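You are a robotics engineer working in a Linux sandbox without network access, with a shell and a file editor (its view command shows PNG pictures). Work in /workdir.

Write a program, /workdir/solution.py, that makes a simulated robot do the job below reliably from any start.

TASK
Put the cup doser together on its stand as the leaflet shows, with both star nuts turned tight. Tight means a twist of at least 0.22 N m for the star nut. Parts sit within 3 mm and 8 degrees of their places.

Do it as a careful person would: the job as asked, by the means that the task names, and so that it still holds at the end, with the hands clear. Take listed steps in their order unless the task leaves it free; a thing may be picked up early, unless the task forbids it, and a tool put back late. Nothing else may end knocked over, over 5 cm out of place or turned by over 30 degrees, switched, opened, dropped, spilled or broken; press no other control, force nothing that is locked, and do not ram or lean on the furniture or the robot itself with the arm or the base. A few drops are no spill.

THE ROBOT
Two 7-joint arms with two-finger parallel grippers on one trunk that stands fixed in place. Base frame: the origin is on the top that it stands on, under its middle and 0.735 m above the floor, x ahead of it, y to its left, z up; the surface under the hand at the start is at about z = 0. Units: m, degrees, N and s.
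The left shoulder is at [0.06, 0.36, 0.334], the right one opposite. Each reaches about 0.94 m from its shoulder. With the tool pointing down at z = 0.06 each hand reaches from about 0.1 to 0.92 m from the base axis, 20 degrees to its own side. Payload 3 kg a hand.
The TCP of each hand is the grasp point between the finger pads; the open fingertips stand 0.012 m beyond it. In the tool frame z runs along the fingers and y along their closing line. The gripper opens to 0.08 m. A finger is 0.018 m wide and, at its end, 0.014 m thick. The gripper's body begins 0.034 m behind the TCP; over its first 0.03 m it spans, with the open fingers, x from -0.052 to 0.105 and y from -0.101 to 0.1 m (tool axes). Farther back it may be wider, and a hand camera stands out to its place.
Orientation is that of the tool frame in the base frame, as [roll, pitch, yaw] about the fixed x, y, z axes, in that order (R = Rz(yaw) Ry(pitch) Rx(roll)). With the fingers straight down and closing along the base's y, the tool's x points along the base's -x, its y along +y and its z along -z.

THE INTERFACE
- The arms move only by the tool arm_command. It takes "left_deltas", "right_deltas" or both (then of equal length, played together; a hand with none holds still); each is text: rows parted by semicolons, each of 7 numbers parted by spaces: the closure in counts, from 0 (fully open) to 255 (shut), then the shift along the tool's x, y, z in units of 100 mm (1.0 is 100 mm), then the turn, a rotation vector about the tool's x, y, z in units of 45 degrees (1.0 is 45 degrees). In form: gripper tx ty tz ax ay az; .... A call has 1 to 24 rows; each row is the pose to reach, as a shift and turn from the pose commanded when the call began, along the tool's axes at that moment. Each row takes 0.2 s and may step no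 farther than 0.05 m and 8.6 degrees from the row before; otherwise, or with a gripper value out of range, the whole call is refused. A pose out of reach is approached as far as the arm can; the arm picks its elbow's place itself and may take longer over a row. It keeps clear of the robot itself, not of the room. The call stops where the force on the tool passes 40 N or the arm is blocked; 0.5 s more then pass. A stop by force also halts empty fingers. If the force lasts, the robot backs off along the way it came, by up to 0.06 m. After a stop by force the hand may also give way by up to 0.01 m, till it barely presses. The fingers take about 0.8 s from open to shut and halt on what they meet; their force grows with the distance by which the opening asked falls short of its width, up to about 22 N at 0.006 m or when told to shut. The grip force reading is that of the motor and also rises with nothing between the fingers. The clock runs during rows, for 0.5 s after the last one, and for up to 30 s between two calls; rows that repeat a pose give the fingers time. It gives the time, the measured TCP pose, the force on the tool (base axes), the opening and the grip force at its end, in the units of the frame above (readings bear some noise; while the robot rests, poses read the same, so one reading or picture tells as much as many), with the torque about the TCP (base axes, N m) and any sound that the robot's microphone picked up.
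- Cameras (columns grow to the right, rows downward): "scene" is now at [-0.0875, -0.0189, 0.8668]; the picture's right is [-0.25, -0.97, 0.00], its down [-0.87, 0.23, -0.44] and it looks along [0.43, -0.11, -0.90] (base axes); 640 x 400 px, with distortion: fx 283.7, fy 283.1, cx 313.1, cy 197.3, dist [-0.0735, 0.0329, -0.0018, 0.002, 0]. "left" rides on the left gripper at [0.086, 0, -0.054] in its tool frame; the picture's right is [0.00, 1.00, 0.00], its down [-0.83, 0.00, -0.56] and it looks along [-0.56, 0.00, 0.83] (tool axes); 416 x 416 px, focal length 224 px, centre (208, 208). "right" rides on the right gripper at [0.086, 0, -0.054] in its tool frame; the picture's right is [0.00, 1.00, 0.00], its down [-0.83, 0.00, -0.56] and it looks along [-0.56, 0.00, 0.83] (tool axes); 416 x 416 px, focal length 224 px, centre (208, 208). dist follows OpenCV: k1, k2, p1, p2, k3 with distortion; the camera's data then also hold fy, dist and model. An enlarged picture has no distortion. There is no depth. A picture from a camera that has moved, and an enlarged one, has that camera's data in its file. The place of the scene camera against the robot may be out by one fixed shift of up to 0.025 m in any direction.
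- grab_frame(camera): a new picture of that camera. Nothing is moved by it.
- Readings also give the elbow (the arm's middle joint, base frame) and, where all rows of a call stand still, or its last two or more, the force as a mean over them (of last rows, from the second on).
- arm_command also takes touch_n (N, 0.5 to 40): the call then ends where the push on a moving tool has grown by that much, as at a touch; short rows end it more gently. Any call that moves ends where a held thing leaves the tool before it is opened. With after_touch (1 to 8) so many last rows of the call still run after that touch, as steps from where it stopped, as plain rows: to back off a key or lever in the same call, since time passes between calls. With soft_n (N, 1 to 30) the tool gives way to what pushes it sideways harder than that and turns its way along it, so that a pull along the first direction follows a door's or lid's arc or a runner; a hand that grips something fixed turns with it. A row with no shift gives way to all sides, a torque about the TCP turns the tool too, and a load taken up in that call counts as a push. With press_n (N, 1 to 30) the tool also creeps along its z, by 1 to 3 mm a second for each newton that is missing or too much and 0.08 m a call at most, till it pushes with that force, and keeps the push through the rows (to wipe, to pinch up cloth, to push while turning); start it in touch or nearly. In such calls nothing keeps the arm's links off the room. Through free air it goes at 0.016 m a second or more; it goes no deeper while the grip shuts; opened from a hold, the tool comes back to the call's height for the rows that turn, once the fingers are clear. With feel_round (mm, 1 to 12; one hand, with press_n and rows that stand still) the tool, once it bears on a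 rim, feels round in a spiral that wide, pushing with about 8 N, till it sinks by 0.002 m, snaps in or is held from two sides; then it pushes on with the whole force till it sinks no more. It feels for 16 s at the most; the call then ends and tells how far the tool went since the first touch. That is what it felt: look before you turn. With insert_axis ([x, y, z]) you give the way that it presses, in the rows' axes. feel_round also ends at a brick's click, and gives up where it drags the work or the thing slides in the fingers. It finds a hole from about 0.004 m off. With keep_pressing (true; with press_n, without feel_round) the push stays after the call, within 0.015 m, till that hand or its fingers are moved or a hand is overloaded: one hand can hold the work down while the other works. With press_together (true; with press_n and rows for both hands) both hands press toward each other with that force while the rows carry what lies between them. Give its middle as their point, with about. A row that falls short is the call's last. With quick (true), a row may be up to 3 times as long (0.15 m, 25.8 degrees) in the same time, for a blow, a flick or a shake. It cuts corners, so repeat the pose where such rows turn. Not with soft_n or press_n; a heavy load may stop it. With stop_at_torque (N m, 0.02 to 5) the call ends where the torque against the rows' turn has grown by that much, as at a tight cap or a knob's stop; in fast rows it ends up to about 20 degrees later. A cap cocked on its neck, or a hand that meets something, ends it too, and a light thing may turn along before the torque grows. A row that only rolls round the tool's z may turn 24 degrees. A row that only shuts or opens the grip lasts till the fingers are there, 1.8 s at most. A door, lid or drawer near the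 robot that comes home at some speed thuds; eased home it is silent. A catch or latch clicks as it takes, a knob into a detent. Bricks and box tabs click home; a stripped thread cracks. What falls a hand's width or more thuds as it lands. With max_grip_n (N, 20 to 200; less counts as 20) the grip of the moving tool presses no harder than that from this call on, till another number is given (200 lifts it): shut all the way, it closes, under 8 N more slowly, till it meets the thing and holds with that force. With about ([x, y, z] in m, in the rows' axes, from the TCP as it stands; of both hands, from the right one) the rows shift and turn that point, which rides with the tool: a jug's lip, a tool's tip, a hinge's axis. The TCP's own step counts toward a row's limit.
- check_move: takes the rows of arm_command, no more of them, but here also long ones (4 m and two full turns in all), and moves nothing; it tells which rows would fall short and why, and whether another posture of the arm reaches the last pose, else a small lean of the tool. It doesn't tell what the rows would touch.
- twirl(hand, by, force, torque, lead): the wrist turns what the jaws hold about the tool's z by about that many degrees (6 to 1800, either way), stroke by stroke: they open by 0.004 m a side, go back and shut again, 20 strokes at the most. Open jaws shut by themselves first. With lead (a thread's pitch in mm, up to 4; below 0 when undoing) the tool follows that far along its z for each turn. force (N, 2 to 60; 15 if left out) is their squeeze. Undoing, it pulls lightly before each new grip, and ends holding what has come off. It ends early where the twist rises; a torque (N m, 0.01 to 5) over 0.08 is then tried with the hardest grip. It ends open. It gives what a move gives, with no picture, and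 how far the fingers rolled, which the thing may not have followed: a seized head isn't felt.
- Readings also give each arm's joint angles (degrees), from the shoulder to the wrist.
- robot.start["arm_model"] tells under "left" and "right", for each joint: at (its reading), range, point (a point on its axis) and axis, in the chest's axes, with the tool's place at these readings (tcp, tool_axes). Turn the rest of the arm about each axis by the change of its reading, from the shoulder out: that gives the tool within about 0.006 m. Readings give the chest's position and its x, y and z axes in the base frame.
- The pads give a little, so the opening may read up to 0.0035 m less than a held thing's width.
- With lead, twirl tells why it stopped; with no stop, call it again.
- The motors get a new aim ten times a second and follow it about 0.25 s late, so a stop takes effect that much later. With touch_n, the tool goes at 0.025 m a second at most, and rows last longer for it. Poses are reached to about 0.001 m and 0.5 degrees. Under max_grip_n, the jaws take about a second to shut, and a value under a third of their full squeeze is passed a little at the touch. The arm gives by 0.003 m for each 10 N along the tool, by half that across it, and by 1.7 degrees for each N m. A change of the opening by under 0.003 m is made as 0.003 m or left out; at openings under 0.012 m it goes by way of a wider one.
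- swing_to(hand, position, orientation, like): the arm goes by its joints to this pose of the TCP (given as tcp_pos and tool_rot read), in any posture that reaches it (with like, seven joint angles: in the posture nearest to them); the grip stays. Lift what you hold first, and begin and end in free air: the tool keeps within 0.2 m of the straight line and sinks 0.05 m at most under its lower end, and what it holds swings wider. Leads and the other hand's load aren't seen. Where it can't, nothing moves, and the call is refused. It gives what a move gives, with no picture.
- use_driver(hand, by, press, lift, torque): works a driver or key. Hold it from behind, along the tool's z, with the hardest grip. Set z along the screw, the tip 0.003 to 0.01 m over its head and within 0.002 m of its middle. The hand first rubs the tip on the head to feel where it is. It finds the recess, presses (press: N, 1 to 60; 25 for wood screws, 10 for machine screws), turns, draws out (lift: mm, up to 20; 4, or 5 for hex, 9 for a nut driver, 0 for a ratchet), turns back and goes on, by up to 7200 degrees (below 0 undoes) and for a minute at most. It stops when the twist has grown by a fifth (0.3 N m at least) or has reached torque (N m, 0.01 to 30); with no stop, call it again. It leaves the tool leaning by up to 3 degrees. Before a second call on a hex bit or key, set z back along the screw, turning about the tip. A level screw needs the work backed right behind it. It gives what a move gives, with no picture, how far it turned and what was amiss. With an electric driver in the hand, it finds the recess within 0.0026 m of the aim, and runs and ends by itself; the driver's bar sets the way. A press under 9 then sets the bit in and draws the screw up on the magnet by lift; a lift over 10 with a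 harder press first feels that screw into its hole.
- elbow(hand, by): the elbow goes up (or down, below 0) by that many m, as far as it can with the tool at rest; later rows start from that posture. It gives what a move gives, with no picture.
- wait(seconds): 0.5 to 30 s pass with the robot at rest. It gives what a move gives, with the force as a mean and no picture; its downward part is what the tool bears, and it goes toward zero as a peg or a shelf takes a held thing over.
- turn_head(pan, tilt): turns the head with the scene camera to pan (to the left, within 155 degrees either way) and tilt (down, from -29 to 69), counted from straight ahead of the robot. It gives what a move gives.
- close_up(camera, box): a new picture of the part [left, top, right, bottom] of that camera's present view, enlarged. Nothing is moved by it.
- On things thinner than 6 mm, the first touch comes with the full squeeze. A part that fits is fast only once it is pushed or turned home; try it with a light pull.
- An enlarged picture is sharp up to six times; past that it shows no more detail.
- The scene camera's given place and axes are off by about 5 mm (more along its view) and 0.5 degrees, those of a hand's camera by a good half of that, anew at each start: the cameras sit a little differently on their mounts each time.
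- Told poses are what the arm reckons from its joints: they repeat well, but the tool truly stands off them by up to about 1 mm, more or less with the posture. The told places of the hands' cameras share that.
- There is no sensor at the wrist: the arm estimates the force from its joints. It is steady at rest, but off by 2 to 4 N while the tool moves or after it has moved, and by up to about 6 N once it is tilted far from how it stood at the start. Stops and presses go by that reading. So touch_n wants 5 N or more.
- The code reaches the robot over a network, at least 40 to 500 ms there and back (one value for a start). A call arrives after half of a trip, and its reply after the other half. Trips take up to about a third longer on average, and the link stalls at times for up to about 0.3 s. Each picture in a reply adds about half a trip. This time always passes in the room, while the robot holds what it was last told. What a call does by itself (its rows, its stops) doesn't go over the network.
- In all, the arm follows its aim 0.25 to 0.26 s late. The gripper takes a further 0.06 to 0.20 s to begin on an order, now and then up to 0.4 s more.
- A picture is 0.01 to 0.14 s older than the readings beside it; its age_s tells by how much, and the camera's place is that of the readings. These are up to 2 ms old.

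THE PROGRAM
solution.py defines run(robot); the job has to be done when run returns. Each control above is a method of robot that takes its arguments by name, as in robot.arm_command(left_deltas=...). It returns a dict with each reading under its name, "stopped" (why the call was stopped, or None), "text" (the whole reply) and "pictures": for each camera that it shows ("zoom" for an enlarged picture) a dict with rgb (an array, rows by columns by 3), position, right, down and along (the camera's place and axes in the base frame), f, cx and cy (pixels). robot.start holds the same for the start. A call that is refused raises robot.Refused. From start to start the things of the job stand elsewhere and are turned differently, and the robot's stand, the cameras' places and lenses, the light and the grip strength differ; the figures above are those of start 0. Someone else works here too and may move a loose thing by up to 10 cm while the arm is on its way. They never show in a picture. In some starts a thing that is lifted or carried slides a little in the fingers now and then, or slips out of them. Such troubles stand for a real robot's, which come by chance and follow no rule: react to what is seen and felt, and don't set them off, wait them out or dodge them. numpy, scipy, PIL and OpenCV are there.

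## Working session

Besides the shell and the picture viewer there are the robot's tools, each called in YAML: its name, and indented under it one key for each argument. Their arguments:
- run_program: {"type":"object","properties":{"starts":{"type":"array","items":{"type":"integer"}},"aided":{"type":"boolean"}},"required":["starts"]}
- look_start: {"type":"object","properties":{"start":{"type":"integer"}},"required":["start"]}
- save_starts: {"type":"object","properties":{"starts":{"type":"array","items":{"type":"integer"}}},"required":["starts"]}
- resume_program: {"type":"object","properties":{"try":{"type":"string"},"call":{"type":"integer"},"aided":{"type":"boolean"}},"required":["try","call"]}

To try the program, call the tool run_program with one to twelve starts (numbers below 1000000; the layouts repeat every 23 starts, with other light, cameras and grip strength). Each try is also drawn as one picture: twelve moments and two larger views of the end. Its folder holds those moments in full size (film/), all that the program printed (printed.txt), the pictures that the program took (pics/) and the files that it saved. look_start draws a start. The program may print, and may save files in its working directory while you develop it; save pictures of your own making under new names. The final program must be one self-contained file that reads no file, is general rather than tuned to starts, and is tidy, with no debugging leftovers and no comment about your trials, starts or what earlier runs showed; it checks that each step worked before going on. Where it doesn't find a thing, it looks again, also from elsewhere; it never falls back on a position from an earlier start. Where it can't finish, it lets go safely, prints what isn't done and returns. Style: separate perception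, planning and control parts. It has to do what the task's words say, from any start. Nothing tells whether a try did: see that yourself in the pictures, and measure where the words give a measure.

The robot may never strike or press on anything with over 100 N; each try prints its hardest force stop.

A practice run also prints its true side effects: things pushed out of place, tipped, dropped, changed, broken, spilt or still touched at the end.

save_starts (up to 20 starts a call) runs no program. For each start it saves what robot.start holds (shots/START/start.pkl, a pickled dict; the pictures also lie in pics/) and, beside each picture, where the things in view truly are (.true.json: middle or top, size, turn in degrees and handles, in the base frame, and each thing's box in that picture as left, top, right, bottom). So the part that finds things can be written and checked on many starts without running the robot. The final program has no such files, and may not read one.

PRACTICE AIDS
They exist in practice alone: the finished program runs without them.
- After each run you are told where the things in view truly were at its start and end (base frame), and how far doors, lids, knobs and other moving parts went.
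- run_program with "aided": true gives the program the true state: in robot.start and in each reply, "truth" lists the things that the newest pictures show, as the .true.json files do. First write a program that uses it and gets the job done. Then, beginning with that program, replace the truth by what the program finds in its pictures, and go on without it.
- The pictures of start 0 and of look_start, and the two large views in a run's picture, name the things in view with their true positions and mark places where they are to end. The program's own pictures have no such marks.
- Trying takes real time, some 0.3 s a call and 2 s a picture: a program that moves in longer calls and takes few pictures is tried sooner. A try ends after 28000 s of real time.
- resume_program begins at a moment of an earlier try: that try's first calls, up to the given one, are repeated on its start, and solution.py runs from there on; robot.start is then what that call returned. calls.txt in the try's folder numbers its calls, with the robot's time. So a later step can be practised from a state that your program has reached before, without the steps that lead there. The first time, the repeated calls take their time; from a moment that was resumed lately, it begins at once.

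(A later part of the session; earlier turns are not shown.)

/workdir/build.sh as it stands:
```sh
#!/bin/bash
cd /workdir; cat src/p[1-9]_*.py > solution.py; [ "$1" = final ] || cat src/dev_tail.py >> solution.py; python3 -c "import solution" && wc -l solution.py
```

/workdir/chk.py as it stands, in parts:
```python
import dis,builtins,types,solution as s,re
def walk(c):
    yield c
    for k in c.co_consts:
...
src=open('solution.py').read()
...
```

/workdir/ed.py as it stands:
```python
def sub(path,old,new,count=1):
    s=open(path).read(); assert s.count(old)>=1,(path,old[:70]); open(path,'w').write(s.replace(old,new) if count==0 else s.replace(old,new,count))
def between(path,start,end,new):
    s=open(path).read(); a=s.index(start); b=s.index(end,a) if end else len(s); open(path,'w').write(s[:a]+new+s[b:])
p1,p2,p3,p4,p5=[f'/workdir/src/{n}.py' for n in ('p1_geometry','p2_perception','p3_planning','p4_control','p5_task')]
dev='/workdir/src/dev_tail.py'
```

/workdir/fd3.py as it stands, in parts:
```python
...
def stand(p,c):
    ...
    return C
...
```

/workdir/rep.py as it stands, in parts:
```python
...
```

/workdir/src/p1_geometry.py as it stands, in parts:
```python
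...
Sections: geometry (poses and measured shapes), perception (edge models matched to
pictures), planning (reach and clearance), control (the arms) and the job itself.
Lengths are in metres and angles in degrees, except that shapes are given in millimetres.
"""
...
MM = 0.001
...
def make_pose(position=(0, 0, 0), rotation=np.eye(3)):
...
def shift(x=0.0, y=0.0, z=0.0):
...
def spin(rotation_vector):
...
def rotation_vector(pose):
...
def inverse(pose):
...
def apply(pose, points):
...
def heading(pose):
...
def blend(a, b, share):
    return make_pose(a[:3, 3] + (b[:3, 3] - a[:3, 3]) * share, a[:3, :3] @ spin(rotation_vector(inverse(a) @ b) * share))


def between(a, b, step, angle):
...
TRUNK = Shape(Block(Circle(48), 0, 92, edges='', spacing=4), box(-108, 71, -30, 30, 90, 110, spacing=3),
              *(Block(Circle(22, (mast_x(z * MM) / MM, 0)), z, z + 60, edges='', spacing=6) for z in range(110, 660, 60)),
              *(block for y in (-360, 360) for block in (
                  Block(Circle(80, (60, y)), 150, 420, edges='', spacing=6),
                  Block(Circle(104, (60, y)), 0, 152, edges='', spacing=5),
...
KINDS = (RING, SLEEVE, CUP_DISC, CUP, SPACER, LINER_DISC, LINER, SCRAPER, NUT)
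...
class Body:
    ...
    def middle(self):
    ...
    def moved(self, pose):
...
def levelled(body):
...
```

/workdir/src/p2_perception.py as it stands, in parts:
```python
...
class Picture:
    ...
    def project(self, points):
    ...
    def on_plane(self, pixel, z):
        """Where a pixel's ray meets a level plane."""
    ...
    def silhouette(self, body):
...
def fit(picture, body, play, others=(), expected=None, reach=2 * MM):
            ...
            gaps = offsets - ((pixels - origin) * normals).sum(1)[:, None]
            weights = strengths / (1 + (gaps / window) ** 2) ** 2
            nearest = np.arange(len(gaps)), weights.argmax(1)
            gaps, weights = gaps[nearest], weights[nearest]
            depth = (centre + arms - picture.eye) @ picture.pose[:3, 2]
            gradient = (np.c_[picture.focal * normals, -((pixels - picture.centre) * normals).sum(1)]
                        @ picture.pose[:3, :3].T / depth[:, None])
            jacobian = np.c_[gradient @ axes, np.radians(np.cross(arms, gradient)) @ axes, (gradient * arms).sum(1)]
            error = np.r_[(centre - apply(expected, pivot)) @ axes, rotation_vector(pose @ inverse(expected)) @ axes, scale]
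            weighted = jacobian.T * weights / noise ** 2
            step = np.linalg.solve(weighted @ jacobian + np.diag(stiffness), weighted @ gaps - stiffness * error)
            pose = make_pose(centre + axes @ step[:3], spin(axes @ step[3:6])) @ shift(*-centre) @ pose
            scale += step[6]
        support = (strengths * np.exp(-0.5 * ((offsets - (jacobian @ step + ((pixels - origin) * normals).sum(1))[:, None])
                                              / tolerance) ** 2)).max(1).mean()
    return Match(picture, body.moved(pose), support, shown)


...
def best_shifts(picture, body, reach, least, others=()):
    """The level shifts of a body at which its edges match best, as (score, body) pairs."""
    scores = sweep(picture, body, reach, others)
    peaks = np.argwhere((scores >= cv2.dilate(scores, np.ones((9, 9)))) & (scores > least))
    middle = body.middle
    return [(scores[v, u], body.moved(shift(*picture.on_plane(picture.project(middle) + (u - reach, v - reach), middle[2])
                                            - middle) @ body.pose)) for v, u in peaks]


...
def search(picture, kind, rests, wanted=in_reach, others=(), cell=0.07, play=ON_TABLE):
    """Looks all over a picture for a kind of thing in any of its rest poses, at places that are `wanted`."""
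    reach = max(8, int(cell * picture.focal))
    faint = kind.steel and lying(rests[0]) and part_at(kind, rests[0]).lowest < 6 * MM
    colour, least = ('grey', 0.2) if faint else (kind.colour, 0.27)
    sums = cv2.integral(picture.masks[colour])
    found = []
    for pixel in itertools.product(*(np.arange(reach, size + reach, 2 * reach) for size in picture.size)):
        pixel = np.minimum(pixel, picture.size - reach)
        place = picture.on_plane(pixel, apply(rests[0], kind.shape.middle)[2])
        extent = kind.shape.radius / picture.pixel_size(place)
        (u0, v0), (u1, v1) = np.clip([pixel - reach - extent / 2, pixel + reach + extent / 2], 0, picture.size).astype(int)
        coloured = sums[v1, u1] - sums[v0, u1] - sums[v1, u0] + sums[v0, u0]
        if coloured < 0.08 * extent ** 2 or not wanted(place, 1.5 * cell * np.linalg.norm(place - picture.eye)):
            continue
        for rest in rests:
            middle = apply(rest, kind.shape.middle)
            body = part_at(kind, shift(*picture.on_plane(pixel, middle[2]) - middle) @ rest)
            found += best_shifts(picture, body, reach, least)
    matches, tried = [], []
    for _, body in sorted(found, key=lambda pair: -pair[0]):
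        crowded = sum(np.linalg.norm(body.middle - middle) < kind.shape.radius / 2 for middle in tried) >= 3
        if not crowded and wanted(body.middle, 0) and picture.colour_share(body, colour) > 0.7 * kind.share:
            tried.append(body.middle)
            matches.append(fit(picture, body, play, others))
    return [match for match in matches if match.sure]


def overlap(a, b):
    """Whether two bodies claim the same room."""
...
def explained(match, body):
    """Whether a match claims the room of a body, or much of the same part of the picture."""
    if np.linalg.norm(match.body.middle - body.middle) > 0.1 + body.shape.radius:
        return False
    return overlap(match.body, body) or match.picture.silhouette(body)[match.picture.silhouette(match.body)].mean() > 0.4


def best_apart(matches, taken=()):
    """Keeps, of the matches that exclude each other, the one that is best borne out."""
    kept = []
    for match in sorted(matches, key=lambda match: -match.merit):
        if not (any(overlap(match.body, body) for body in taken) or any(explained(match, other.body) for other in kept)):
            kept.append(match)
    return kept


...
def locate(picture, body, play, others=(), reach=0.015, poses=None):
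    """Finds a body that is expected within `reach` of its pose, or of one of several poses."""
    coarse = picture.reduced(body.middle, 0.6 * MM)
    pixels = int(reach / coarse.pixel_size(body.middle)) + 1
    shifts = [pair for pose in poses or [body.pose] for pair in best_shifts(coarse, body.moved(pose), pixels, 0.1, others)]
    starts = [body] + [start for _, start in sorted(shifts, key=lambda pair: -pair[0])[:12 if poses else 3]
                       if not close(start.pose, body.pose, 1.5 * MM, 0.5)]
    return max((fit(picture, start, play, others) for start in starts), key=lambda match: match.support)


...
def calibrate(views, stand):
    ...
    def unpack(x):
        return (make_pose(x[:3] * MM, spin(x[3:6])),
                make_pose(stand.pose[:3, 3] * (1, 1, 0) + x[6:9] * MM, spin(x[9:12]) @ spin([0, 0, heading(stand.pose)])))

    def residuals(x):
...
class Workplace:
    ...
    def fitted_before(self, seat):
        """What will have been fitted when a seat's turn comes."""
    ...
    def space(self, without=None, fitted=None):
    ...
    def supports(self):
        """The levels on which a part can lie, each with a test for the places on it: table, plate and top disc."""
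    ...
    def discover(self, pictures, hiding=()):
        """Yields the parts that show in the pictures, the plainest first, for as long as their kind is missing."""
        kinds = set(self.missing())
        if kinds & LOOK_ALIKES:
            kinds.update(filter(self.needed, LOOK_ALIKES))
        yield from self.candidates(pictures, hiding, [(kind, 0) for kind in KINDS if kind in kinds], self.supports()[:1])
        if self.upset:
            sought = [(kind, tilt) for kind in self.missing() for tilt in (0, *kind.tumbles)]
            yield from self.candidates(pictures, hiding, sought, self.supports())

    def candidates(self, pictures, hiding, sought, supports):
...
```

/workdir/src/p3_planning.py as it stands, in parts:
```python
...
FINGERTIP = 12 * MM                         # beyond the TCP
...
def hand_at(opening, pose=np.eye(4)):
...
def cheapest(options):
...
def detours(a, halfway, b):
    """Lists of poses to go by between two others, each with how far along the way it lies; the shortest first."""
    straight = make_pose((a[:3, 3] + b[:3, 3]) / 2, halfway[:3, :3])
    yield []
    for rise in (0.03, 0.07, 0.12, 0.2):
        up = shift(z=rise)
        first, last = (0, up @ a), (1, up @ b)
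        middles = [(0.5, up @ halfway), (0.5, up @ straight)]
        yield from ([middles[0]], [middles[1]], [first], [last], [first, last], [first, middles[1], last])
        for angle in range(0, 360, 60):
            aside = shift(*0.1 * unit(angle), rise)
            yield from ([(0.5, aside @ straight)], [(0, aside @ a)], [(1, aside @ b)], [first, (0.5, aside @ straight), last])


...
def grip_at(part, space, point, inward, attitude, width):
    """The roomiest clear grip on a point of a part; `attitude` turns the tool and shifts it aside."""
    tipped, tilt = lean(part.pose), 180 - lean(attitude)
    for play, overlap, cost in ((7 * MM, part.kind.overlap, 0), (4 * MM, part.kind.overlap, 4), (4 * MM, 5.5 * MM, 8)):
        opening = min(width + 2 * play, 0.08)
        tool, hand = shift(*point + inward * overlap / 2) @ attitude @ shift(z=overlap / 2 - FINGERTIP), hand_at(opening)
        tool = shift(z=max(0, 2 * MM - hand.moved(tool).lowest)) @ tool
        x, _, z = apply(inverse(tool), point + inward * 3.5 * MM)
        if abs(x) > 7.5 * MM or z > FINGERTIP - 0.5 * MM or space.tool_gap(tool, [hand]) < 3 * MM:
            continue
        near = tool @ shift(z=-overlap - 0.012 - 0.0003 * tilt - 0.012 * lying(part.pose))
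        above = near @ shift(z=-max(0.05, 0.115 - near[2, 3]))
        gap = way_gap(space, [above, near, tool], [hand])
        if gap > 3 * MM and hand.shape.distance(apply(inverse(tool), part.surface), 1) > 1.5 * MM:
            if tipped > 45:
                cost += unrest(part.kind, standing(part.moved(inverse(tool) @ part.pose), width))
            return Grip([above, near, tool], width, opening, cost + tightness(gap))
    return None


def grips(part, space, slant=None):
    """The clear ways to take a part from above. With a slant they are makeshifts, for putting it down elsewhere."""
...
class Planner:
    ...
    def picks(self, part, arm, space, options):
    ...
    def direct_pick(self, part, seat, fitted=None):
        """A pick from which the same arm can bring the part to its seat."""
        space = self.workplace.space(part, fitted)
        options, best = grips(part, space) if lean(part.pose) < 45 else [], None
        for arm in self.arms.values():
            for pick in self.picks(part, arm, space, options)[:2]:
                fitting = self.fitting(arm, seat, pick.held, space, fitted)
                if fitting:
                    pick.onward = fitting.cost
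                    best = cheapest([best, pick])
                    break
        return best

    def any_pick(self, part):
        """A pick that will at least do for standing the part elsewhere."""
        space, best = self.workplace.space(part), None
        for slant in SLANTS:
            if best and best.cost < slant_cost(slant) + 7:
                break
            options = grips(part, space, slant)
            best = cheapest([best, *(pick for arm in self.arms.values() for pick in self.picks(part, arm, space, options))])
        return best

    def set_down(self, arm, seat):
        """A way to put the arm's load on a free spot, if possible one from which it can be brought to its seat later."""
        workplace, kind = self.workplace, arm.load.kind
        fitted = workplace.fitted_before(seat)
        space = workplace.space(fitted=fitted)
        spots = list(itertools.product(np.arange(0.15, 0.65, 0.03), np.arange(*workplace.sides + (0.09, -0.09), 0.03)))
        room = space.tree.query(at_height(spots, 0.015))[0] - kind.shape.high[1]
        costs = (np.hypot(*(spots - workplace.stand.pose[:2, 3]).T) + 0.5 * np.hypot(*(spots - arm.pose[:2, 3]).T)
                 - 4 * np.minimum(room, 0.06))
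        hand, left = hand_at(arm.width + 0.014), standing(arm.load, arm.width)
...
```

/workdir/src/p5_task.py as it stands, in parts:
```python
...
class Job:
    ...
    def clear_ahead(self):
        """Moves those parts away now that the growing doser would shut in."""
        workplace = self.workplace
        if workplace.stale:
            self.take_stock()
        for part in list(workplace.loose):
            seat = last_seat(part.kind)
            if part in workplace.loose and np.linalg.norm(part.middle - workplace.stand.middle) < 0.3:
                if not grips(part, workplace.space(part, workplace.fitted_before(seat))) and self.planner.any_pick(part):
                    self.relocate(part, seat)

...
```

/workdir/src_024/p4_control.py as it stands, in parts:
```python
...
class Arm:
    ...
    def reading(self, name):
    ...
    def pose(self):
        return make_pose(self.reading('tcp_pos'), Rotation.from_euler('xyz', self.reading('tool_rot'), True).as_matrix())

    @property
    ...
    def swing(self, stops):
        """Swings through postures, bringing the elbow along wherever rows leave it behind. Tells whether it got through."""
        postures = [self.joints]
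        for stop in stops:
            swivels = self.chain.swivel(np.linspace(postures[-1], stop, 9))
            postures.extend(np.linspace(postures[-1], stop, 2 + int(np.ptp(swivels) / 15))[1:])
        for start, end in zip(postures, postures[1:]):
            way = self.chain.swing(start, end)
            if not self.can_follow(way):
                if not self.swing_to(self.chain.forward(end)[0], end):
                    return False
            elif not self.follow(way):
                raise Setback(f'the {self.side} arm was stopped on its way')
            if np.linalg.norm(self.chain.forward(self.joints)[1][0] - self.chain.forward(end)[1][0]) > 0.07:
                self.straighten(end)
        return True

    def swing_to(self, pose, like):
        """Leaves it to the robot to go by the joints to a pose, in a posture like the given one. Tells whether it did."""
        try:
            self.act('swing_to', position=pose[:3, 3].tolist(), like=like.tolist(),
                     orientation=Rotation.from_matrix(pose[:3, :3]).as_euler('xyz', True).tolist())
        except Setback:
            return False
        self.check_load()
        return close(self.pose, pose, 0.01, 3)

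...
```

```bash
cd /workdir && cat > e1.py <<'EOF'
from ed import *
sub(p1, """    return make_pose(a[:3, 3] + (b[:3, 3] - a[:3, 3]) * share, a[:3, :3] @ spin(rotation_vector(inverse(a) @ b) * share))
""", """    return make_pose(a[:3, 3] + (b[:3, 3] - a[:3, 3]) * share,
                     a[:3, :3] @ spin(rotation_vector(inverse(a) @ b) * share))
""")
sub(p1, """edges='', spacing=6) for z in range(110, 660, 60)),
""", """edges='', spacing=6)
                for z in range(110, 660, 60)),
""")
sub(p2, """            error = np.r_[(centre - apply(expected, pivot)) @ axes, rotation_vector(pose @ inverse(expected)) @ axes, scale]
""", """            error = np.r_[(centre - apply(expected, pivot)) @ axes, rotation_vector(pose @ inverse(expected)) @ axes,
                          scale]
""")
sub(p2, """        support = (strengths * np.exp(-0.5 * ((offsets - (jacobian @ step + ((pixels - origin) * normals).sum(1))[:, None])
                                              / tolerance) ** 2)).max(1).mean()
""", """        moved = jacobian @ step + ((pixels - origin) * normals).sum(1)
        support = (strengths * np.exp(-0.5 * ((offsets - moved[:, None]) / tolerance) ** 2)).max(1).mean()
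""")
sub(p2, """    middle = body.middle
    return [(scores[v, u], body.moved(shift(*picture.on_plane(picture.project(middle) + (u - reach, v - reach), middle[2])
                                            - middle) @ body.pose)) for v, u in peaks]
""", """    middle, corner = body.middle, picture.project(body.middle) - reach
    return [(scores[v, u], body.moved(shift(*picture.on_plane(corner + (u, v), middle[2]) - middle) @ body.pose))
            for v, u in peaks]
""")
sub(p2, """        (u0, v0), (u1, v1) = np.clip([pixel - reach - extent / 2, pixel + reach + extent / 2], 0, picture.size).astype(int)
""", """        half = reach + extent / 2
        (u0, v0), (u1, v1) = np.clip([pixel - half, pixel + half], 0, picture.size).astype(int)
""")
sub(p2, """    return overlap(match.body, body) or match.picture.silhouette(body)[match.picture.silhouette(match.body)].mean() > 0.4
""", """    picture = match.picture
    return overlap(match.body, body) or picture.silhouette(body)[picture.silhouette(match.body)].mean() > 0.4
""")
sub(p2, """        if not (any(overlap(match.body, body) for body in taken) or any(explained(match, other.body) for other in kept)):
""", """        if not (any(overlap(match.body, body) for body in taken)
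                or any(explained(match, other.body) for other in kept)):
""")
sub(p2, """    shifts = [pair for pose in poses or [body.pose] for pair in best_shifts(coarse, body.moved(pose), pixels, 0.1, others)]
""", """    shifts = [pair for pose in poses or [body.pose]
              for pair in best_shifts(coarse, body.moved(pose), pixels, 0.1, others)]
""")
sub(p2, """        return (make_pose(x[:3] * MM, spin(x[3:6])),
                make_pose(stand.pose[:3, 3] * (1, 1, 0) + x[6:9] * MM, spin(x[9:12]) @ spin([0, 0, heading(stand.pose)])))
""", """        level = levelled(stand).pose
        return (make_pose(x[:3] * MM, spin(x[3:6])),
                make_pose(level[:3, 3] + x[6:9] * MM, spin(x[9:12]) @ level[:3, :3]))
""")
sub(p2, """        yield from self.candidates(pictures, hiding, [(kind, 0) for kind in KINDS if kind in kinds], self.supports()[:1])
""", """        upright = [(kind, 0) for kind in KINDS if kind in kinds]
        yield from self.candidates(pictures, hiding, upright, self.supports()[:1])
""")
sub(p3, """            yield from ([(0.5, aside @ straight)], [(0, aside @ a)], [(1, aside @ b)], [first, (0.5, aside @ straight), last])
""", """            middle = (0.5, aside @ straight)
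            yield from ([middle], [(0, aside @ a)], [(1, aside @ b)], [first, middle, last])
""")
sub(p3, """        opening = min(width + 2 * play, 0.08)
        tool, hand = shift(*point + inward * overlap / 2) @ attitude @ shift(z=overlap / 2 - FINGERTIP), hand_at(opening)
""", """        opening = min(width + 2 * play, 0.08)
        hand = hand_at(opening)
        tool = shift(*point + inward * overlap / 2) @ attitude @ shift(z=overlap / 2 - FINGERTIP)
""")
sub(p3, """            best = cheapest([best, *(pick for arm in self.arms.values() for pick in self.picks(part, arm, space, options))])
""", """            for arm in self.arms.values():
                best = cheapest([best, *self.picks(part, arm, space, options)])
""")
sub(p3, '''"""A way to put the arm's load on a free spot, if possible one from which it can be brought to its seat later."""''',
 '''"""A way to put the arm's load on a free spot, if possible one from which it can be fitted later."""''')
sub(p4, """        return make_pose(self.reading('tcp_pos'), Rotation.from_euler('xyz', self.reading('tool_rot'), True).as_matrix())
""", """        rotation = Rotation.from_euler('xyz', self.reading('tool_rot'), True)
        return make_pose(self.reading('tcp_pos'), rotation.as_matrix())
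""")
sub(p4, '''"""Swings through postures, bringing the elbow along wherever rows leave it behind. Tells whether it got through."""''',
 '''"""Swings through postures, bringing the elbow along where rows leave it behind. Tells whether it arrived."""''')
sub(p4, '''"""Leaves it to the robot to go by the joints to a pose, in a posture like the given one. Tells whether it did."""''',
 '''"""Has the robot go by the joints to a pose, in a posture like the given one. Tells whether it did."""''')
sub(p5, """                if not grips(part, workplace.space(part, workplace.fitted_before(seat))) and self.planner.any_pick(part):
""", """                later = workplace.space(part, workplace.fitted_before(seat))
                if not grips(part, later) and self.planner.any_pick(part):
""")
sub(p1, """pictures), planning (reach and clearance), control (the arms) and the job itself.
""", """pictures), planning (reach and clearance), control (the arms and the head) and the job itself.
""")
EOF
python3 e1.py && ./build.sh && python3 chk.py; awk 'length>120{print FILENAME":"FNR": "$0}' src/p*.py; python3 -c "import solution"; ls runs 2>/dev/null | tail -3; ls
```

```text
2464 solution.py
024_start5
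024_start6
024_start9
build.sh
chk.py
devlib.py
dump.py
e1.py
ed.py
exp1.py
exp2.py
exp3.py
exp4.py
exp5_tail.py
fd2.py
fd3.py
fd4.py
fd5.py
fitdims.py
kin.py
meas.py
mont.py
par.pkl
pics
rep.py
resume.pkl
resume.py
runs
shots
solution.py
src
src_021
src_022
src_023
src_024
start0
t_all.py
t_body.py
t_body2.py
t_body3.py
t_body4.py
t_body5.py
t_cal.py
t_chk.py
t_cup.py
t_det.py
t_empty.py
t_feas.py
t_feas2.py
t_feas3.py
t_flip.py
t_front.py
t_hs.py
t_ins.py
t_ins2.py
t_lie.py
t_log.py
t_ly.py
t_map.py
t_nut.py
t_off.py
t_parts.py
t_plan.py
t_rel.py
t_sides.py
t_stand.py
t_std.py
t_stud.py
t_top.py
t_track.py
t_track2.py
t_x.py
t_y.py
t_z.py
v
```

run_program:
  starts: [12,13,14,15,16,17]

```text
start 12: the program ran to its end; ended at 2071 s after 866 calls; force stops 0; side effects: none; picture: runs/025_start12/film.png
truly, at the start (base frame, m): cup disc middle [0.431, 0.432, 0.013], turned -86.0 degrees; dose spacer middle [0.089, -0.017, 0.007], turned 102.0 degrees; liner disc middle [0.424, -0.084, 0.013], turned 149.0 degrees; dosing cup middle [0.227, 0.237, 0.019], turned 55.0 degrees; cup liner middle [0.219, 0.065, 0.02], turned 129.0 degrees; dosing cup middle [0.477, 0.602, 0.019], turned 170.0 degrees; cup liner middle [0.229, 0.131, 0.02], turned 26.0 degrees; dosing cup middle [0.567, 0.56, 0.019], turned -151.0 degrees; cup liner middle [0.344, -0.318, 0.02], turned 135.0 degrees; dosing cup middle [0.276, 0.496, 0.019], turned 14.0 degrees; cup liner middle [0.406, -0.287, 0.02], turned 71.0 degrees; dosing cup middle [0.645, 0.558, 0.019], turned -108.0 degrees; cup liner middle [0.273, -0.233, 0.02], turned 41.0 degrees; dosing cup middle [0.279, 0.572, 0.019], turned -36.0 degrees; cup liner middle [0.281, -0.159, 0.02], turned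 3.0 degrees; post sleeve middle [0.527, 0.247, 0.036], turned -146.0 degrees
truly, at the end (base frame, m): cup disc middle [0.39, 0.21, 0.039], turned -89.0 degrees; liner disc middle [0.39, 0.21, 0.079], turned 150.0 degrees; cup liner middle [0.343, 0.237, 0.062], turned 131.0 degrees; dosing cup middle [0.438, 0.238, 0.037], turned -108.0 degrees; cup liner middle [0.343, 0.182, 0.062], turned 12.0 degrees; dosing cup middle [0.391, 0.155, 0.037], turned -59.0 degrees; cup liner middle [0.391, 0.265, 0.062], turned -178.0 degrees; dosing cup middle [0.343, 0.183, 0.037], turned 121.0 degrees; cup liner middle [0.438, 0.238, 0.062], turned 73.0 degrees; dosing cup middle [0.439, 0.183, 0.037], turned -78.0 degrees; cup liner middle [0.438, 0.183, 0.062], turned 161.0 degrees; dosing cup middle [0.342, 0.237, 0.037], turned 160.0 degrees; cup liner middle [0.391, 0.155, 0.062], turned 33.0 degrees; post sleeve middle [0.39, 0.098, 0.048], turned -174.0 degrees; leaf scraper middle [0.391, 0.129, 0.093], turned -92.0 degrees; star nut middle [0.39, 0.21, 0.103], turned 143.0 degrees
[402] >> Trying again: the dosing cup has to be gripped anew.
[861] >> The cup doser is assembled. 2 [866] END real 2284 cpu 122

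start 13: the program ran to its end; ended at 1960 s after 995 calls; force stops 0; side effects: none; picture: runs/025_start13/film.png
truly, at the start (base frame, m): thrust ring middle [0.184, 0.125, 0.005], turned -143.0 degrees; cup disc middle [0.409, 0.125, 0.013], turned -170.0 degrees; dose spacer middle [0.525, -0.277, 0.007], turned 140.0 degrees; liner disc middle [0.349, -0.444, 0.013], turned -86.0 degrees; dosing cup middle [0.416, 0.369, 0.019], turned 133.0 degrees; cup liner middle [0.452, -0.289, 0.02], turned 42.0 degrees; cup liner middle [0.436, -0.569, 0.02], turned 74.0 degrees; dosing cup middle [0.454, 0.26, 0.019], turned -40.0 degrees; cup liner middle [0.346, -0.314, 0.02], turned -29.0 degrees; dosing cup middle [0.562, 0.191, 0.019], turned -138.0 degrees; cup liner middle [0.269, -0.305, 0.02], turned 166.0 degrees; dosing cup middle [0.312, 0.27, 0.019], turned 116.0 degrees; cup liner middle [0.309, -0.64, 0.02], turned -105.0 degrees; dosing cup middle [0.669, 0.229, 0.019], turned 171.0 degrees; cup liner middle [0.626, -0.4, 0.02], turned 113.0 degrees; post sleeve middle [0.537, 0.009, 0.036], turned 110.0 degrees
truly, at the end (base frame, m): cup disc middle [0.39, -0.09, 0.039], turned 150.0 degrees; liner disc middle [0.39, -0.09, 0.079], turned -30.0 degrees; dosing cup middle [0.343, -0.063, 0.037], turned -5.0 degrees; cup liner middle [0.391, -0.145, 0.062], turned 55.0 degrees; dosing cup middle [0.342, -0.118, 0.037], turned -66.0 degrees; cup liner middle [0.438, -0.062, 0.062], turned 135.0 degrees; dosing cup middle [0.439, -0.117, 0.037], turned -142.0 degrees; cup liner middle [0.391, -0.035, 0.062], turned 16.0 degrees; dosing cup middle [0.391, -0.145, 0.037], turned -169.0 degrees; cup liner middle [0.343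, -0.063, 0.062], turned -95.0 degrees; dosing cup middle [0.437, -0.062, 0.037], turned 56.0 degrees; cup liner middle [0.343, -0.117, 0.062], turned -121.0 degrees; dosing cup middle [0.391, -0.035, 0.037], turned -11.0 degrees; cup liner middle [0.439, -0.117, 0.063], turned -110.0 degrees; post sleeve middle [0.39, -0.202, 0.048], turned 36.0 degrees; leaf scraper middle [0.39, -0.171, 0.093], turned -91.0 degrees
[556] >> Trying again: the cup liner slipped out of the fingers.
[823] >> Trying again: the scraper slipped out of the fingers.
[862] >> Trying again: the scraper slipped out of the fingers.
[987] >> The cup doser is assembled. 4 [995] END real 2231 cpu 170

start 14: the program ran to its end; ended at 1670 s after 874 calls; force stops 0; side effects: none; picture: runs/025_start14/film.png
truly, at the start (base frame, m): thrust ring middle [0.171, 0.087, 0.005], turned -146.0 degrees; cup disc middle [0.472, 0.025, 0.013], turned -89.0 degrees; liner disc middle [0.452, -0.448, 0.013], turned -147.0 degrees; dosing cup middle [0.205, -0.146, 0.019], turned 15.0 degrees; cup liner middle [0.296, -0.539, 0.02], turned -23.0 degrees; dosing cup middle [0.348, 0.194, 0.019], turned 176.0 degrees; cup liner middle [0.231, -0.361, 0.02], turned 4.0 degrees; dosing cup middle [0.061, 0.132, 0.019], turned 10.0 degrees; cup liner middle [0.374, -0.648, 0.02], turned -49.0 degrees; dosing cup middle [0.289, 0.038, 0.019], turned -48.0 degrees; cup liner middle [0.221, -0.431, 0.02], turned 92.0 degrees; dosing cup middle [0.564, 0.249, 0.019], turned -136.0 degrees; dosing cup middle [0.415, 0.322, 0.019], turned -112.0 degrees; cup liner middle [0.542, -0.684, 0.02], turned 92.0 degrees; post sleeve middle [0.532, -0.237, 0.036], turned -34.0 degrees; leaf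 scraper middle [0.539, -0.135, 0.01], turned -82.0 degrees
truly, at the end (base frame, m): cup disc middle [0.39, -0.19, 0.039], turned -150.0 degrees; liner disc middle [0.39, -0.19, 0.079], turned -90.0 degrees; dosing cup middle [0.342, -0.162, 0.037], turned -45.0 degrees; cup liner middle [0.438, -0.163, 0.062], turned -113.0 degrees; dosing cup middle [0.437, -0.217, 0.037], turned 72.0 degrees; cup liner middle [0.39, -0.135, 0.062], turned 127.0 degrees; dosing cup middle [0.343, -0.218, 0.037], turned -51.0 degrees; cup liner middle [0.391, -0.245, 0.062], turned 11.0 degrees; cup liner middle [0.342, -0.162, 0.062], turned 102.0 degrees; dosing cup middle [0.389, -0.135, 0.037], turned -107.0 degrees; cup liner middle [0.343, -0.218, 0.062], turned 60.0 degrees; dosing cup middle [0.438, -0.162, 0.037], turned -157.0 degrees; cup liner middle [0.437, -0.217, 0.062], turned 89.0 degrees; post sleeve middle [0.39, -0.302, 0.048], turned -35.0 degrees; leaf scraper middle [0.39, -0.271, 0.093], turned -91.0 degrees; star nut middle [0.39, -0.19, 0.103], turned -74.0 degrees
[869] >> The cup doser is assembled. 1 [873] END real 2001 cpu 127

start 15: the program ran to its end; ended at 1821 s after 873 calls; force stops 0; side effects: none; picture: runs/025_start15/film.png
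truly, at the start (base frame, m): thrust ring middle [0.172, 0.108, 0.005], turned -14.0 degrees; cup disc middle [0.385, 0.256, 0.013], turned -63.0 degrees; dose spacer middle [0.083, -0.219, 0.007], turned -109.0 degrees; liner disc middle [0.409, -0.251, 0.013], turned -94.0 degrees; dosing cup middle [0.419, 0.408, 0.019], turned 154.0 degrees; cup liner middle [0.263, 0.092, 0.02], turned 73.0 degrees; dosing cup middle [0.223, 0.338, 0.019], turned -81.0 degrees; dosing cup middle [0.535, 0.382, 0.019], turned -1.0 degrees; dosing cup middle [0.599, 0.279, 0.019], turned -43.0 degrees; cup liner middle [0.533, -0.438, 0.02], turned 105.0 degrees; dosing cup middle [0.106, -0.001, 0.019], turned 39.0 degrees; cup liner middle [0.192, -0.363, 0.02], turned 100.0 degrees; cup liner middle [0.243, -0.296, 0.02], turned -162.0 degrees; post sleeve middle [0.591, -0.299, 0.036], turned -68.0 degrees; leaf scraper middle [0.534, 0.115, 0.01], turned -91.0 degrees; star nut middle [0.072, 0.168, 0.011], turned 106.0 degrees
truly, at the end (base frame, m): cup disc middle [0.39, 0.01, 0.039], turned -91.0 degrees; dose spacer middle [0.083, -0.219, 0.007], turned -109.0 degrees; liner disc middle [0.409, -0.251, 0.013], turned -94.0 degrees; dosing cup middle [0.391, 0.065, 0.037], turned -56.0 degrees; cup liner middle [0.263, 0.092, 0.02], turned 73.0 degrees; dosing cup middle [0.343, 0.038, 0.037], turned -57.0 degrees; dosing cup middle [0.438, 0.037, 0.037], turned 105.0 degrees; cup liner middle [0.216, -0.444, 0.02], turned -152.0 degrees; dosing cup middle [0.39, -0.045, 0.037], turned 136.0 degrees; cup liner middle [0.533, -0.438, 0.02], turned 105.0 degrees; dosing cup middle [0.437, -0.018, 0.037], turned -168.0 degrees; cup liner middle [0.192, -0.363,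 0.02], turned 100.0 degrees; dosing cup middle [0.169, 0.399, 0.019], turned -93.0 degrees; cup liner middle [0.243, -0.296, 0.02], turned -162.0 degrees; post sleeve middle [0.39, -0.102, 0.048], turned -31.0 degrees; leaf scraper middle [0.507, 0.176, 0.01], turned -150.0 degrees
[853] >> Trying again: the dosing cup cannot be gripped where it lies.
[857] >> Trying again: the dosing cup cannot be gripped where it lies.
[861] >> Trying again: the dosing cup cannot be gripped where it lies.
[865] >> Not finished: the dosing cup cannot be gripped where it lies. Still to be fitted: dosing cup, dose spacer, liner disc, cup liner, cup liner, cup liner, cup liner, cup liner, cup liner, scraper, star nut, star nut. 9 [873] END real 1857 cpu 409

start 16: the program ran to its end; ended at 1792 s after 850 calls; force stops 0; side effects: none; picture: runs/025_start16/film.png
truly, at the start (base frame, m): thrust ring middle [0.21, 0.207, 0.005], turned 25.0 degrees; cup disc middle [0.411, 0.204, 0.013], turned -86.0 degrees; dose spacer middle [0.239, -0.291, 0.007], turned -16.0 degrees; liner disc middle [0.413, -0.353, 0.013], turned 80.0 degrees; dosing cup middle [0.095, 0.077, 0.019], turned -147.0 degrees; cup liner middle [0.426, -0.602, 0.02], turned 113.0 degrees; dosing cup middle [0.234, 0.12, 0.019], turned 120.0 degrees; cup liner middle [0.409, -0.197, 0.02], turned 17.0 degrees; dosing cup middle [0.57, 0.318, 0.019], turned 63.0 degrees; cup liner middle [0.549, -0.376, 0.02], turned -141.0 degrees; dosing cup middle [0.349, 0.342, 0.019], turned -177.0 degrees; cup liner middle [0.495, -0.191, 0.02], turned 130.0 degrees; dosing cup middle [0.491, 0.42, 0.019], turned 140.0 degrees; cup liner middle [0.404, -0.499, 0.02], turned -44.0 degrees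; dosing cup middle [0.498, 0.059, 0.019], turned -143.0 degrees; cup liner middle [0.282, -0.369, 0.02], turned 178.0 degrees
truly, at the end (base frame, m): cup disc middle [0.39, -0.04, 0.039], turned -150.0 degrees; liner disc middle [0.39, -0.04, 0.079], turned 90.0 degrees; cup liner middle [0.438, -0.012, 0.062], turned -176.0 degrees; cup liner middle [0.343, -0.013, 0.062], turned -132.0 degrees; dosing cup middle [0.343, -0.067, 0.037], turned 97.0 degrees; cup liner middle [0.438, -0.067, 0.062], turned -166.0 degrees; cup liner middle [0.39, -0.095, 0.062], turned 75.0 degrees; dosing cup middle [0.343, -0.013, 0.037], turned -11.0 degrees; cup liner middle [0.39, 0.015, 0.062], turned 18.0 degrees; dosing cup middle [0.438, -0.067, 0.037], turned -172.0 degrees; cup liner middle [0.343, -0.067, 0.062], turned 24.0 degrees; post sleeve middle [0.39, -0.152, 0.048], turned 64.0 degrees; leaf scraper middle [0.391, -0.12, 0.093], turned -92.0 degrees; star nut middle [0.39, -0.152, 0.114], turned 18.0 degrees; star nut middle [0.39, -0.04, 0.103], turned -32.0 degrees; tasting cup middle [0.128, 0.95, 0.017], turned -90.0 degrees
[265] >> Trying again: the dosing cup slipped out of the fingers.
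[402] >> Trying again: the dose spacer could not be taken.
[841] >> The cup doser is assembled. 3 [848] END real 2226 cpu 244

start 17: the program ran to its end; ended at 1751 s after 813 calls; force stops 0; side effects: none; picture: runs/025_start17/film.png
truly, at the start (base frame, m): thrust ring middle [0.11, 0.203, 0.005], turned 19.0 degrees; cup disc middle [0.422, 0.291, 0.013], turned -86.0 degrees; dose spacer middle [0.065, -0.182, 0.007], turned 95.0 degrees; liner disc middle [0.407, -0.275, 0.013], turned -99.0 degrees; dosing cup middle [0.592, 0.33, 0.019], turned -3.0 degrees; dosing cup middle [0.198, 0.318, 0.019], turned -149.0 degrees; cup liner middle [0.196, -0.387, 0.02], turned 74.0 degrees; dosing cup middle [0.286, 0.503, 0.019], turned -142.0 degrees; cup liner middle [0.243, -0.184, 0.02], turned 134.0 degrees; dosing cup middle [0.627, 0.444, 0.019], turned -63.0 degrees; cup liner middle [0.135, -0.15, 0.02], turned 160.0 degrees; dosing cup middle [0.112, 0.112, 0.019], turned -48.0 degrees; cup liner middle [0.56, -0.311, 0.02], turned 154.0 degrees; dosing cup middle [0.437, 0.426, 0.019], turned 115.0 degrees; cup liner middle [0.363, -0.421, 0.02], turned 51.0 degrees; post sleeve middle [0.464, -0.399, 0.036], turned -105.0 degrees
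truly, at the end (base frame, m): cup disc middle [0.39, 0.01, 0.039], turned -91.0 degrees; liner disc middle [0.39, 0.01, 0.079], turned -91.0 degrees; dosing cup middle [0.438, -0.019, 0.037], turned 38.0 degrees; cup liner middle [0.391, 0.065, 0.062], turned 64.0 degrees; dosing cup middle [0.343, -0.017, 0.037], turned 78.0 degrees; cup liner middle [0.343, -0.017, 0.062], turned -13.0 degrees; dosing cup middle [0.343, 0.038, 0.037], turned -107.0 degrees; cup liner middle [0.39, -0.045, 0.062], turned 157.0 degrees; dosing cup middle [0.439, 0.037, 0.037], turned 26.0 degrees; cup liner middle [0.438, -0.019, 0.062], turned 122.0 degrees; dosing cup middle [0.389, -0.045, 0.037], turned -24.0 degrees; cup liner middle [0.439, 0.037, 0.062], turned -178.0 degrees; dosing cup middle [0.391, 0.065, 0.037], turned -96.0 degrees; cup liner middle [0.343, 0.038, 0.062], turned 122.0 degrees; post sleeve middle [0.39, -0.101, 0.048], turned -75.0 degrees; leaf scraper middle [0.391, -0.071, 0.093], turned -92.0 degrees
[806] >> The cup doser is assembled. 1 [813] END real 2082 cpu 124
```

```bash
cd /workdir && python3 rep.py 025 14 | cut -c1-220; grep -h PROBE runs/025_start*/dev.txt | cut -c1-200
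```

```text
## runs/025_start12  19 star nut t=1786.2 real=2038 cpu=117 [866] END real 2284 cpu 122
   H 2.5 0.1 0.3 -2.4 -0.9 -1.7 -2.0 -1.5 0.5 0.9 0.7 0.5 0.5 0.0 2.8 -1.1 0.2 1.2 0.5 1.6
   [72] relocate star nut [0.205, 0.353] t=183.2
   [350] relocate dosing cup [0.278, 0.493] t=736.5
   [402] >> Trying again: the dosing cup has to be gripped anew.
   [431] relocate dose spacer [0.086, -0.017] t=895.9
   [707] relocate scraper [0.665, 0.452] t=1432.7
   [810] >> PROBE left w 0.0331 (np.float64(0.3), 0.1) back (np.float64(0.0), -0.1) stopped in row 7 (left hand): the torque grew by the amount asked; th
   [858] >> PROBE right w 0.0336 (np.float64(0.0), -0.5) back (np.float64(-0.1), -0.16) stopped in row 5 (right hand): the torque grew by the amount aske
   [861] >> The cup doser is assembled.
## runs/025_start13  19 star nut t=1741.3 real=2032 cpu=165 [995] END real 2231 cpu 170
   H 1.8 0.4 -0.2 -2.6 -1.8 -1.3 -2.2 -0.6 -1.2 -0.5 0.6 -1.2 1.2 0.4 0.7 -0.8 0.9 0.3 0.2 1.3
   [39] relocate scraper [0.529, -0.14] t=98.9
   [82] relocate star nut [0.176, -0.256] t=174.7
   [329] relocate dosing cup [0.224, 0.425] t=579.8
   [556] >> Trying again: the cup liner slipped out of the fingers.
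   [579] examine cup liner [0.306, -0.671] lean 80 t=970.9
   [637] relocate cup liner [0.269, -0.305] t=1058.2
   [693] relocate cup liner [0.306, -0.669] lean 80 t=1149.2 (+1)
   [823] >> Trying again: the scraper slipped out of the fingers.
   [840] examine scraper [0.186, -0.063] t=1401.6
   [862] >> Trying again: the scraper slipped out of the fingers.
   [875] examine scraper [0.17, -0.063] t=1466.5
   [947] >> PROBE left w 0.0336 (np.float64(0.4), 0.48) back (np.float64(0.0), 0.21) stopped in row 6 (left hand): the torque grew by the amount asked; t (+1)
   [987] >> The cup doser is assembled.
## runs/025_start14  19 star nut t=1391.2 real=1748 cpu=121 [873] END real 2001 cpu 127
   H 0.3 -0.9 -0.1 -0.3 -0.5 -1.9 -1.0 -1.8 -1.6 -0.1 0.8 0.9 0.7 -0.9 -0.2 -0.2 -0.1 1.4 0.6 1.8
   [65] relocate scraper [0.541, -0.135] t=134.8
   [315] REFUSED swing_to was refused: it found no way there; nothing moved {'hand': 'right', 'position': array([0.062, 0.136, 0.116]), 'like': array([ 4
   [491] relocate cup liner [0.231, -0.36] t=775.3 (+2)
   [752] relocate star nut [0.207, -0.286] t=1157.3
   [805] >> PROBE left w 0.0334 (np.float64(-0.0), -0.51) back (np.float64(0.0), 0.0) stopped in row 3 (left hand): the torque grew by the amount asked; 
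   [808] relocate star nut [0.226, -0.523] t=1391.2
   [866] >> PROBE right w 0.0334 (np.float64(0.4), -0.21) back (np.float64(0.2), -0.08) stopped in row 7 (right hand): the torque grew by the amount aske
   [869] >> The cup doser is assembled.
## runs/025_start15  8 dosing cup t=1789.4 real=1833 cpu=404 [873] END real 1857 cpu 409
   H -0.6 0.0 -0.2 -0.5 -0.9 -1.0 -1.3 -1.7
   [145] relocate scraper [0.535, 0.115] t=323.8
   [164] relocate dosing cup [0.107, 0.0] t=363.8
   [371] examine dosing cup [0.103, 0.184] t=767.9
   [495] >> Trying again: the dosing cup slipped out of the fingers.
   [509] examine dosing cup [0.536, 0.362] t=1020.2
   [519] examine dosing cup [0.292, -0.497] lean 99 t=1049.5 (+4)
   [777] relocate dosing cup [0.224, 0.339] t=1614.5
   [833] make_room dosing cup [0.168, 0.399] t=1730.5
   [833] examine dosing cup [0.168, 0.399] t=1730.5
   [837] >> Trying again: the dosing cup cannot be gripped where it lies.
   [837] make_room dosing cup [0.168, 0.399] t=1737.2
   [837] examine dosing cup [0.168, 0.399] t=1737.2
   [841] >> Trying again: the dosing cup cannot be gripped where it lies.
   [841] make_room dosing cup [0.168, 0.399] t=1745.8
## runs/025_start16  19 star nut t=1568.2 real=2026 cpu=239 [848] END real 2226 cpu 244
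   H 1.3 2.2 -0.4 -2.2 -0.5 0.1 -2.2 -1.6 -2.0 -0.9 0.3 -0.9 0.6 0.2 -1.3 -1.5 -1.3 1.0 -0.3 0.6
   [265] >> Trying again: the dosing cup slipped out of the fingers.
   [284] examine dosing cup [0.524, 0.287] lean 99 t=515.1
   [291] relocate dosing cup [0.522, 0.287] lean 99 t=558.6
   [346] relocate dose spacer [0.238, -0.29] t=659.4
   [390] REFUSED swing_to was refused: it found no way there; nothing moved {'hand': 'left', 'position': array([ 0.285, -0.287,  0.13 ]), 'like': array([
   [402] >> Trying again: the dose spacer could not be taken.
   [402] relocate dose spacer [0.239, -0.29] t=746.1
   [411] REFUSED swing_to was refused: it found no way there; nothing moved {'hand': 'left', 'position': array([ 0.284, -0.288,  0.131]), 'like': array([
   [672] relocate cup liner [0.281, -0.369] t=1190.5
   [803] >> PROBE left w 0.0333 (np.float64(0.3), -0.03) back (np.float64(0.1), 0.0) stopped in row 5 (left hand): the torque grew by the amount asked; t (+1)
   [841] >> The cup doser is assembled.
## runs/025_start17  19 star nut t=1524.8 real=1873 cpu=119 [813] END real 2082 cpu 124
   H 2.4 2.2 -0.2 -1.7 -1.3 -1.4 -1.2 -2.0 -0.9 0.0 0.7 -0.0 -0.2 0.5 -0.9 -0.8 -1.0 0.8 0.4 1.8
   [72] relocate scraper [0.501, 0.145] t=169.3
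   [284] relocate dosing cup [0.284, 0.504] t=531.5 (+1)
   [622] relocate cup liner [0.195, -0.387] t=1111.9
   [768] >> PROBE left w 0.0333 (np.float64(0.1), -0.05) back (np.float64(-0.0), -0.23) stopped in row 4 (left hand): the torque grew by the amount asked (+1)
   [806] >> The cup doser is assembled.
[810] >> PROBE left w 0.0331 (np.float64(0.3), 0.1) back (np.float64(0.0), -0.1) stopped in row 7 (left hand): the torque grew by the amount asked; the
[858] >> PROBE right w 0.0336 (np.float64(0.0), -0.5) back (np.float64(-0.1), -0.16) stopped in row 5 (right hand): the torque grew by the amount asked; th
[947] >> PROBE left w 0.0336 (np.float64(0.4), 0.48) back (np.float64(0.0), 0.21) stopped in row 6 (left hand): the torque grew by the amount asked; the
[984] >> PROBE left w 0.0333 (np.float64(1.2), 0.34) back (np.float64(0.4), 0.07) stopped in row 10 (left hand): the torque grew by the amount asked; th
[805] >> PROBE left w 0.0334 (np.float64(-0.0), -0.51) back (np.float64(0.0), 0.0) stopped in row 3 (left hand): the torque grew by the amount asked; the
[866] >> PROBE right w 0.0334 (np.float64(0.4), -0.21) back (np.float64(0.2), -0.08) stopped in row 7 (right hand): the torque grew by the amount asked; th
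[803] >> PROBE left w 0.0333 (np.float64(0.3), -0.03) back (np.float64(0.1), 0.0) stopped in row 5 (left hand): the torque grew by the amount asked; the
[838] >> PROBE left w 0.0332 (np.float64(0.9), 0.01) back (np.float64(0.2), -0.22) stopped in row 8 (left hand): the torque grew by the amount asked; the
[768] >> PROBE left w 0.0333 (np.float64(0.1), -0.05) back (np.float64(-0.0), -0.23) stopped in row 4 (left hand): the torque grew by the amount asked; the
[803] >> PROBE left w 0.0353 (np.float64(-0.3), -0.15) back (np.float64(-0.1), 0.3) stopped in row 3 (left hand): the torque grew by the amount asked; the
```

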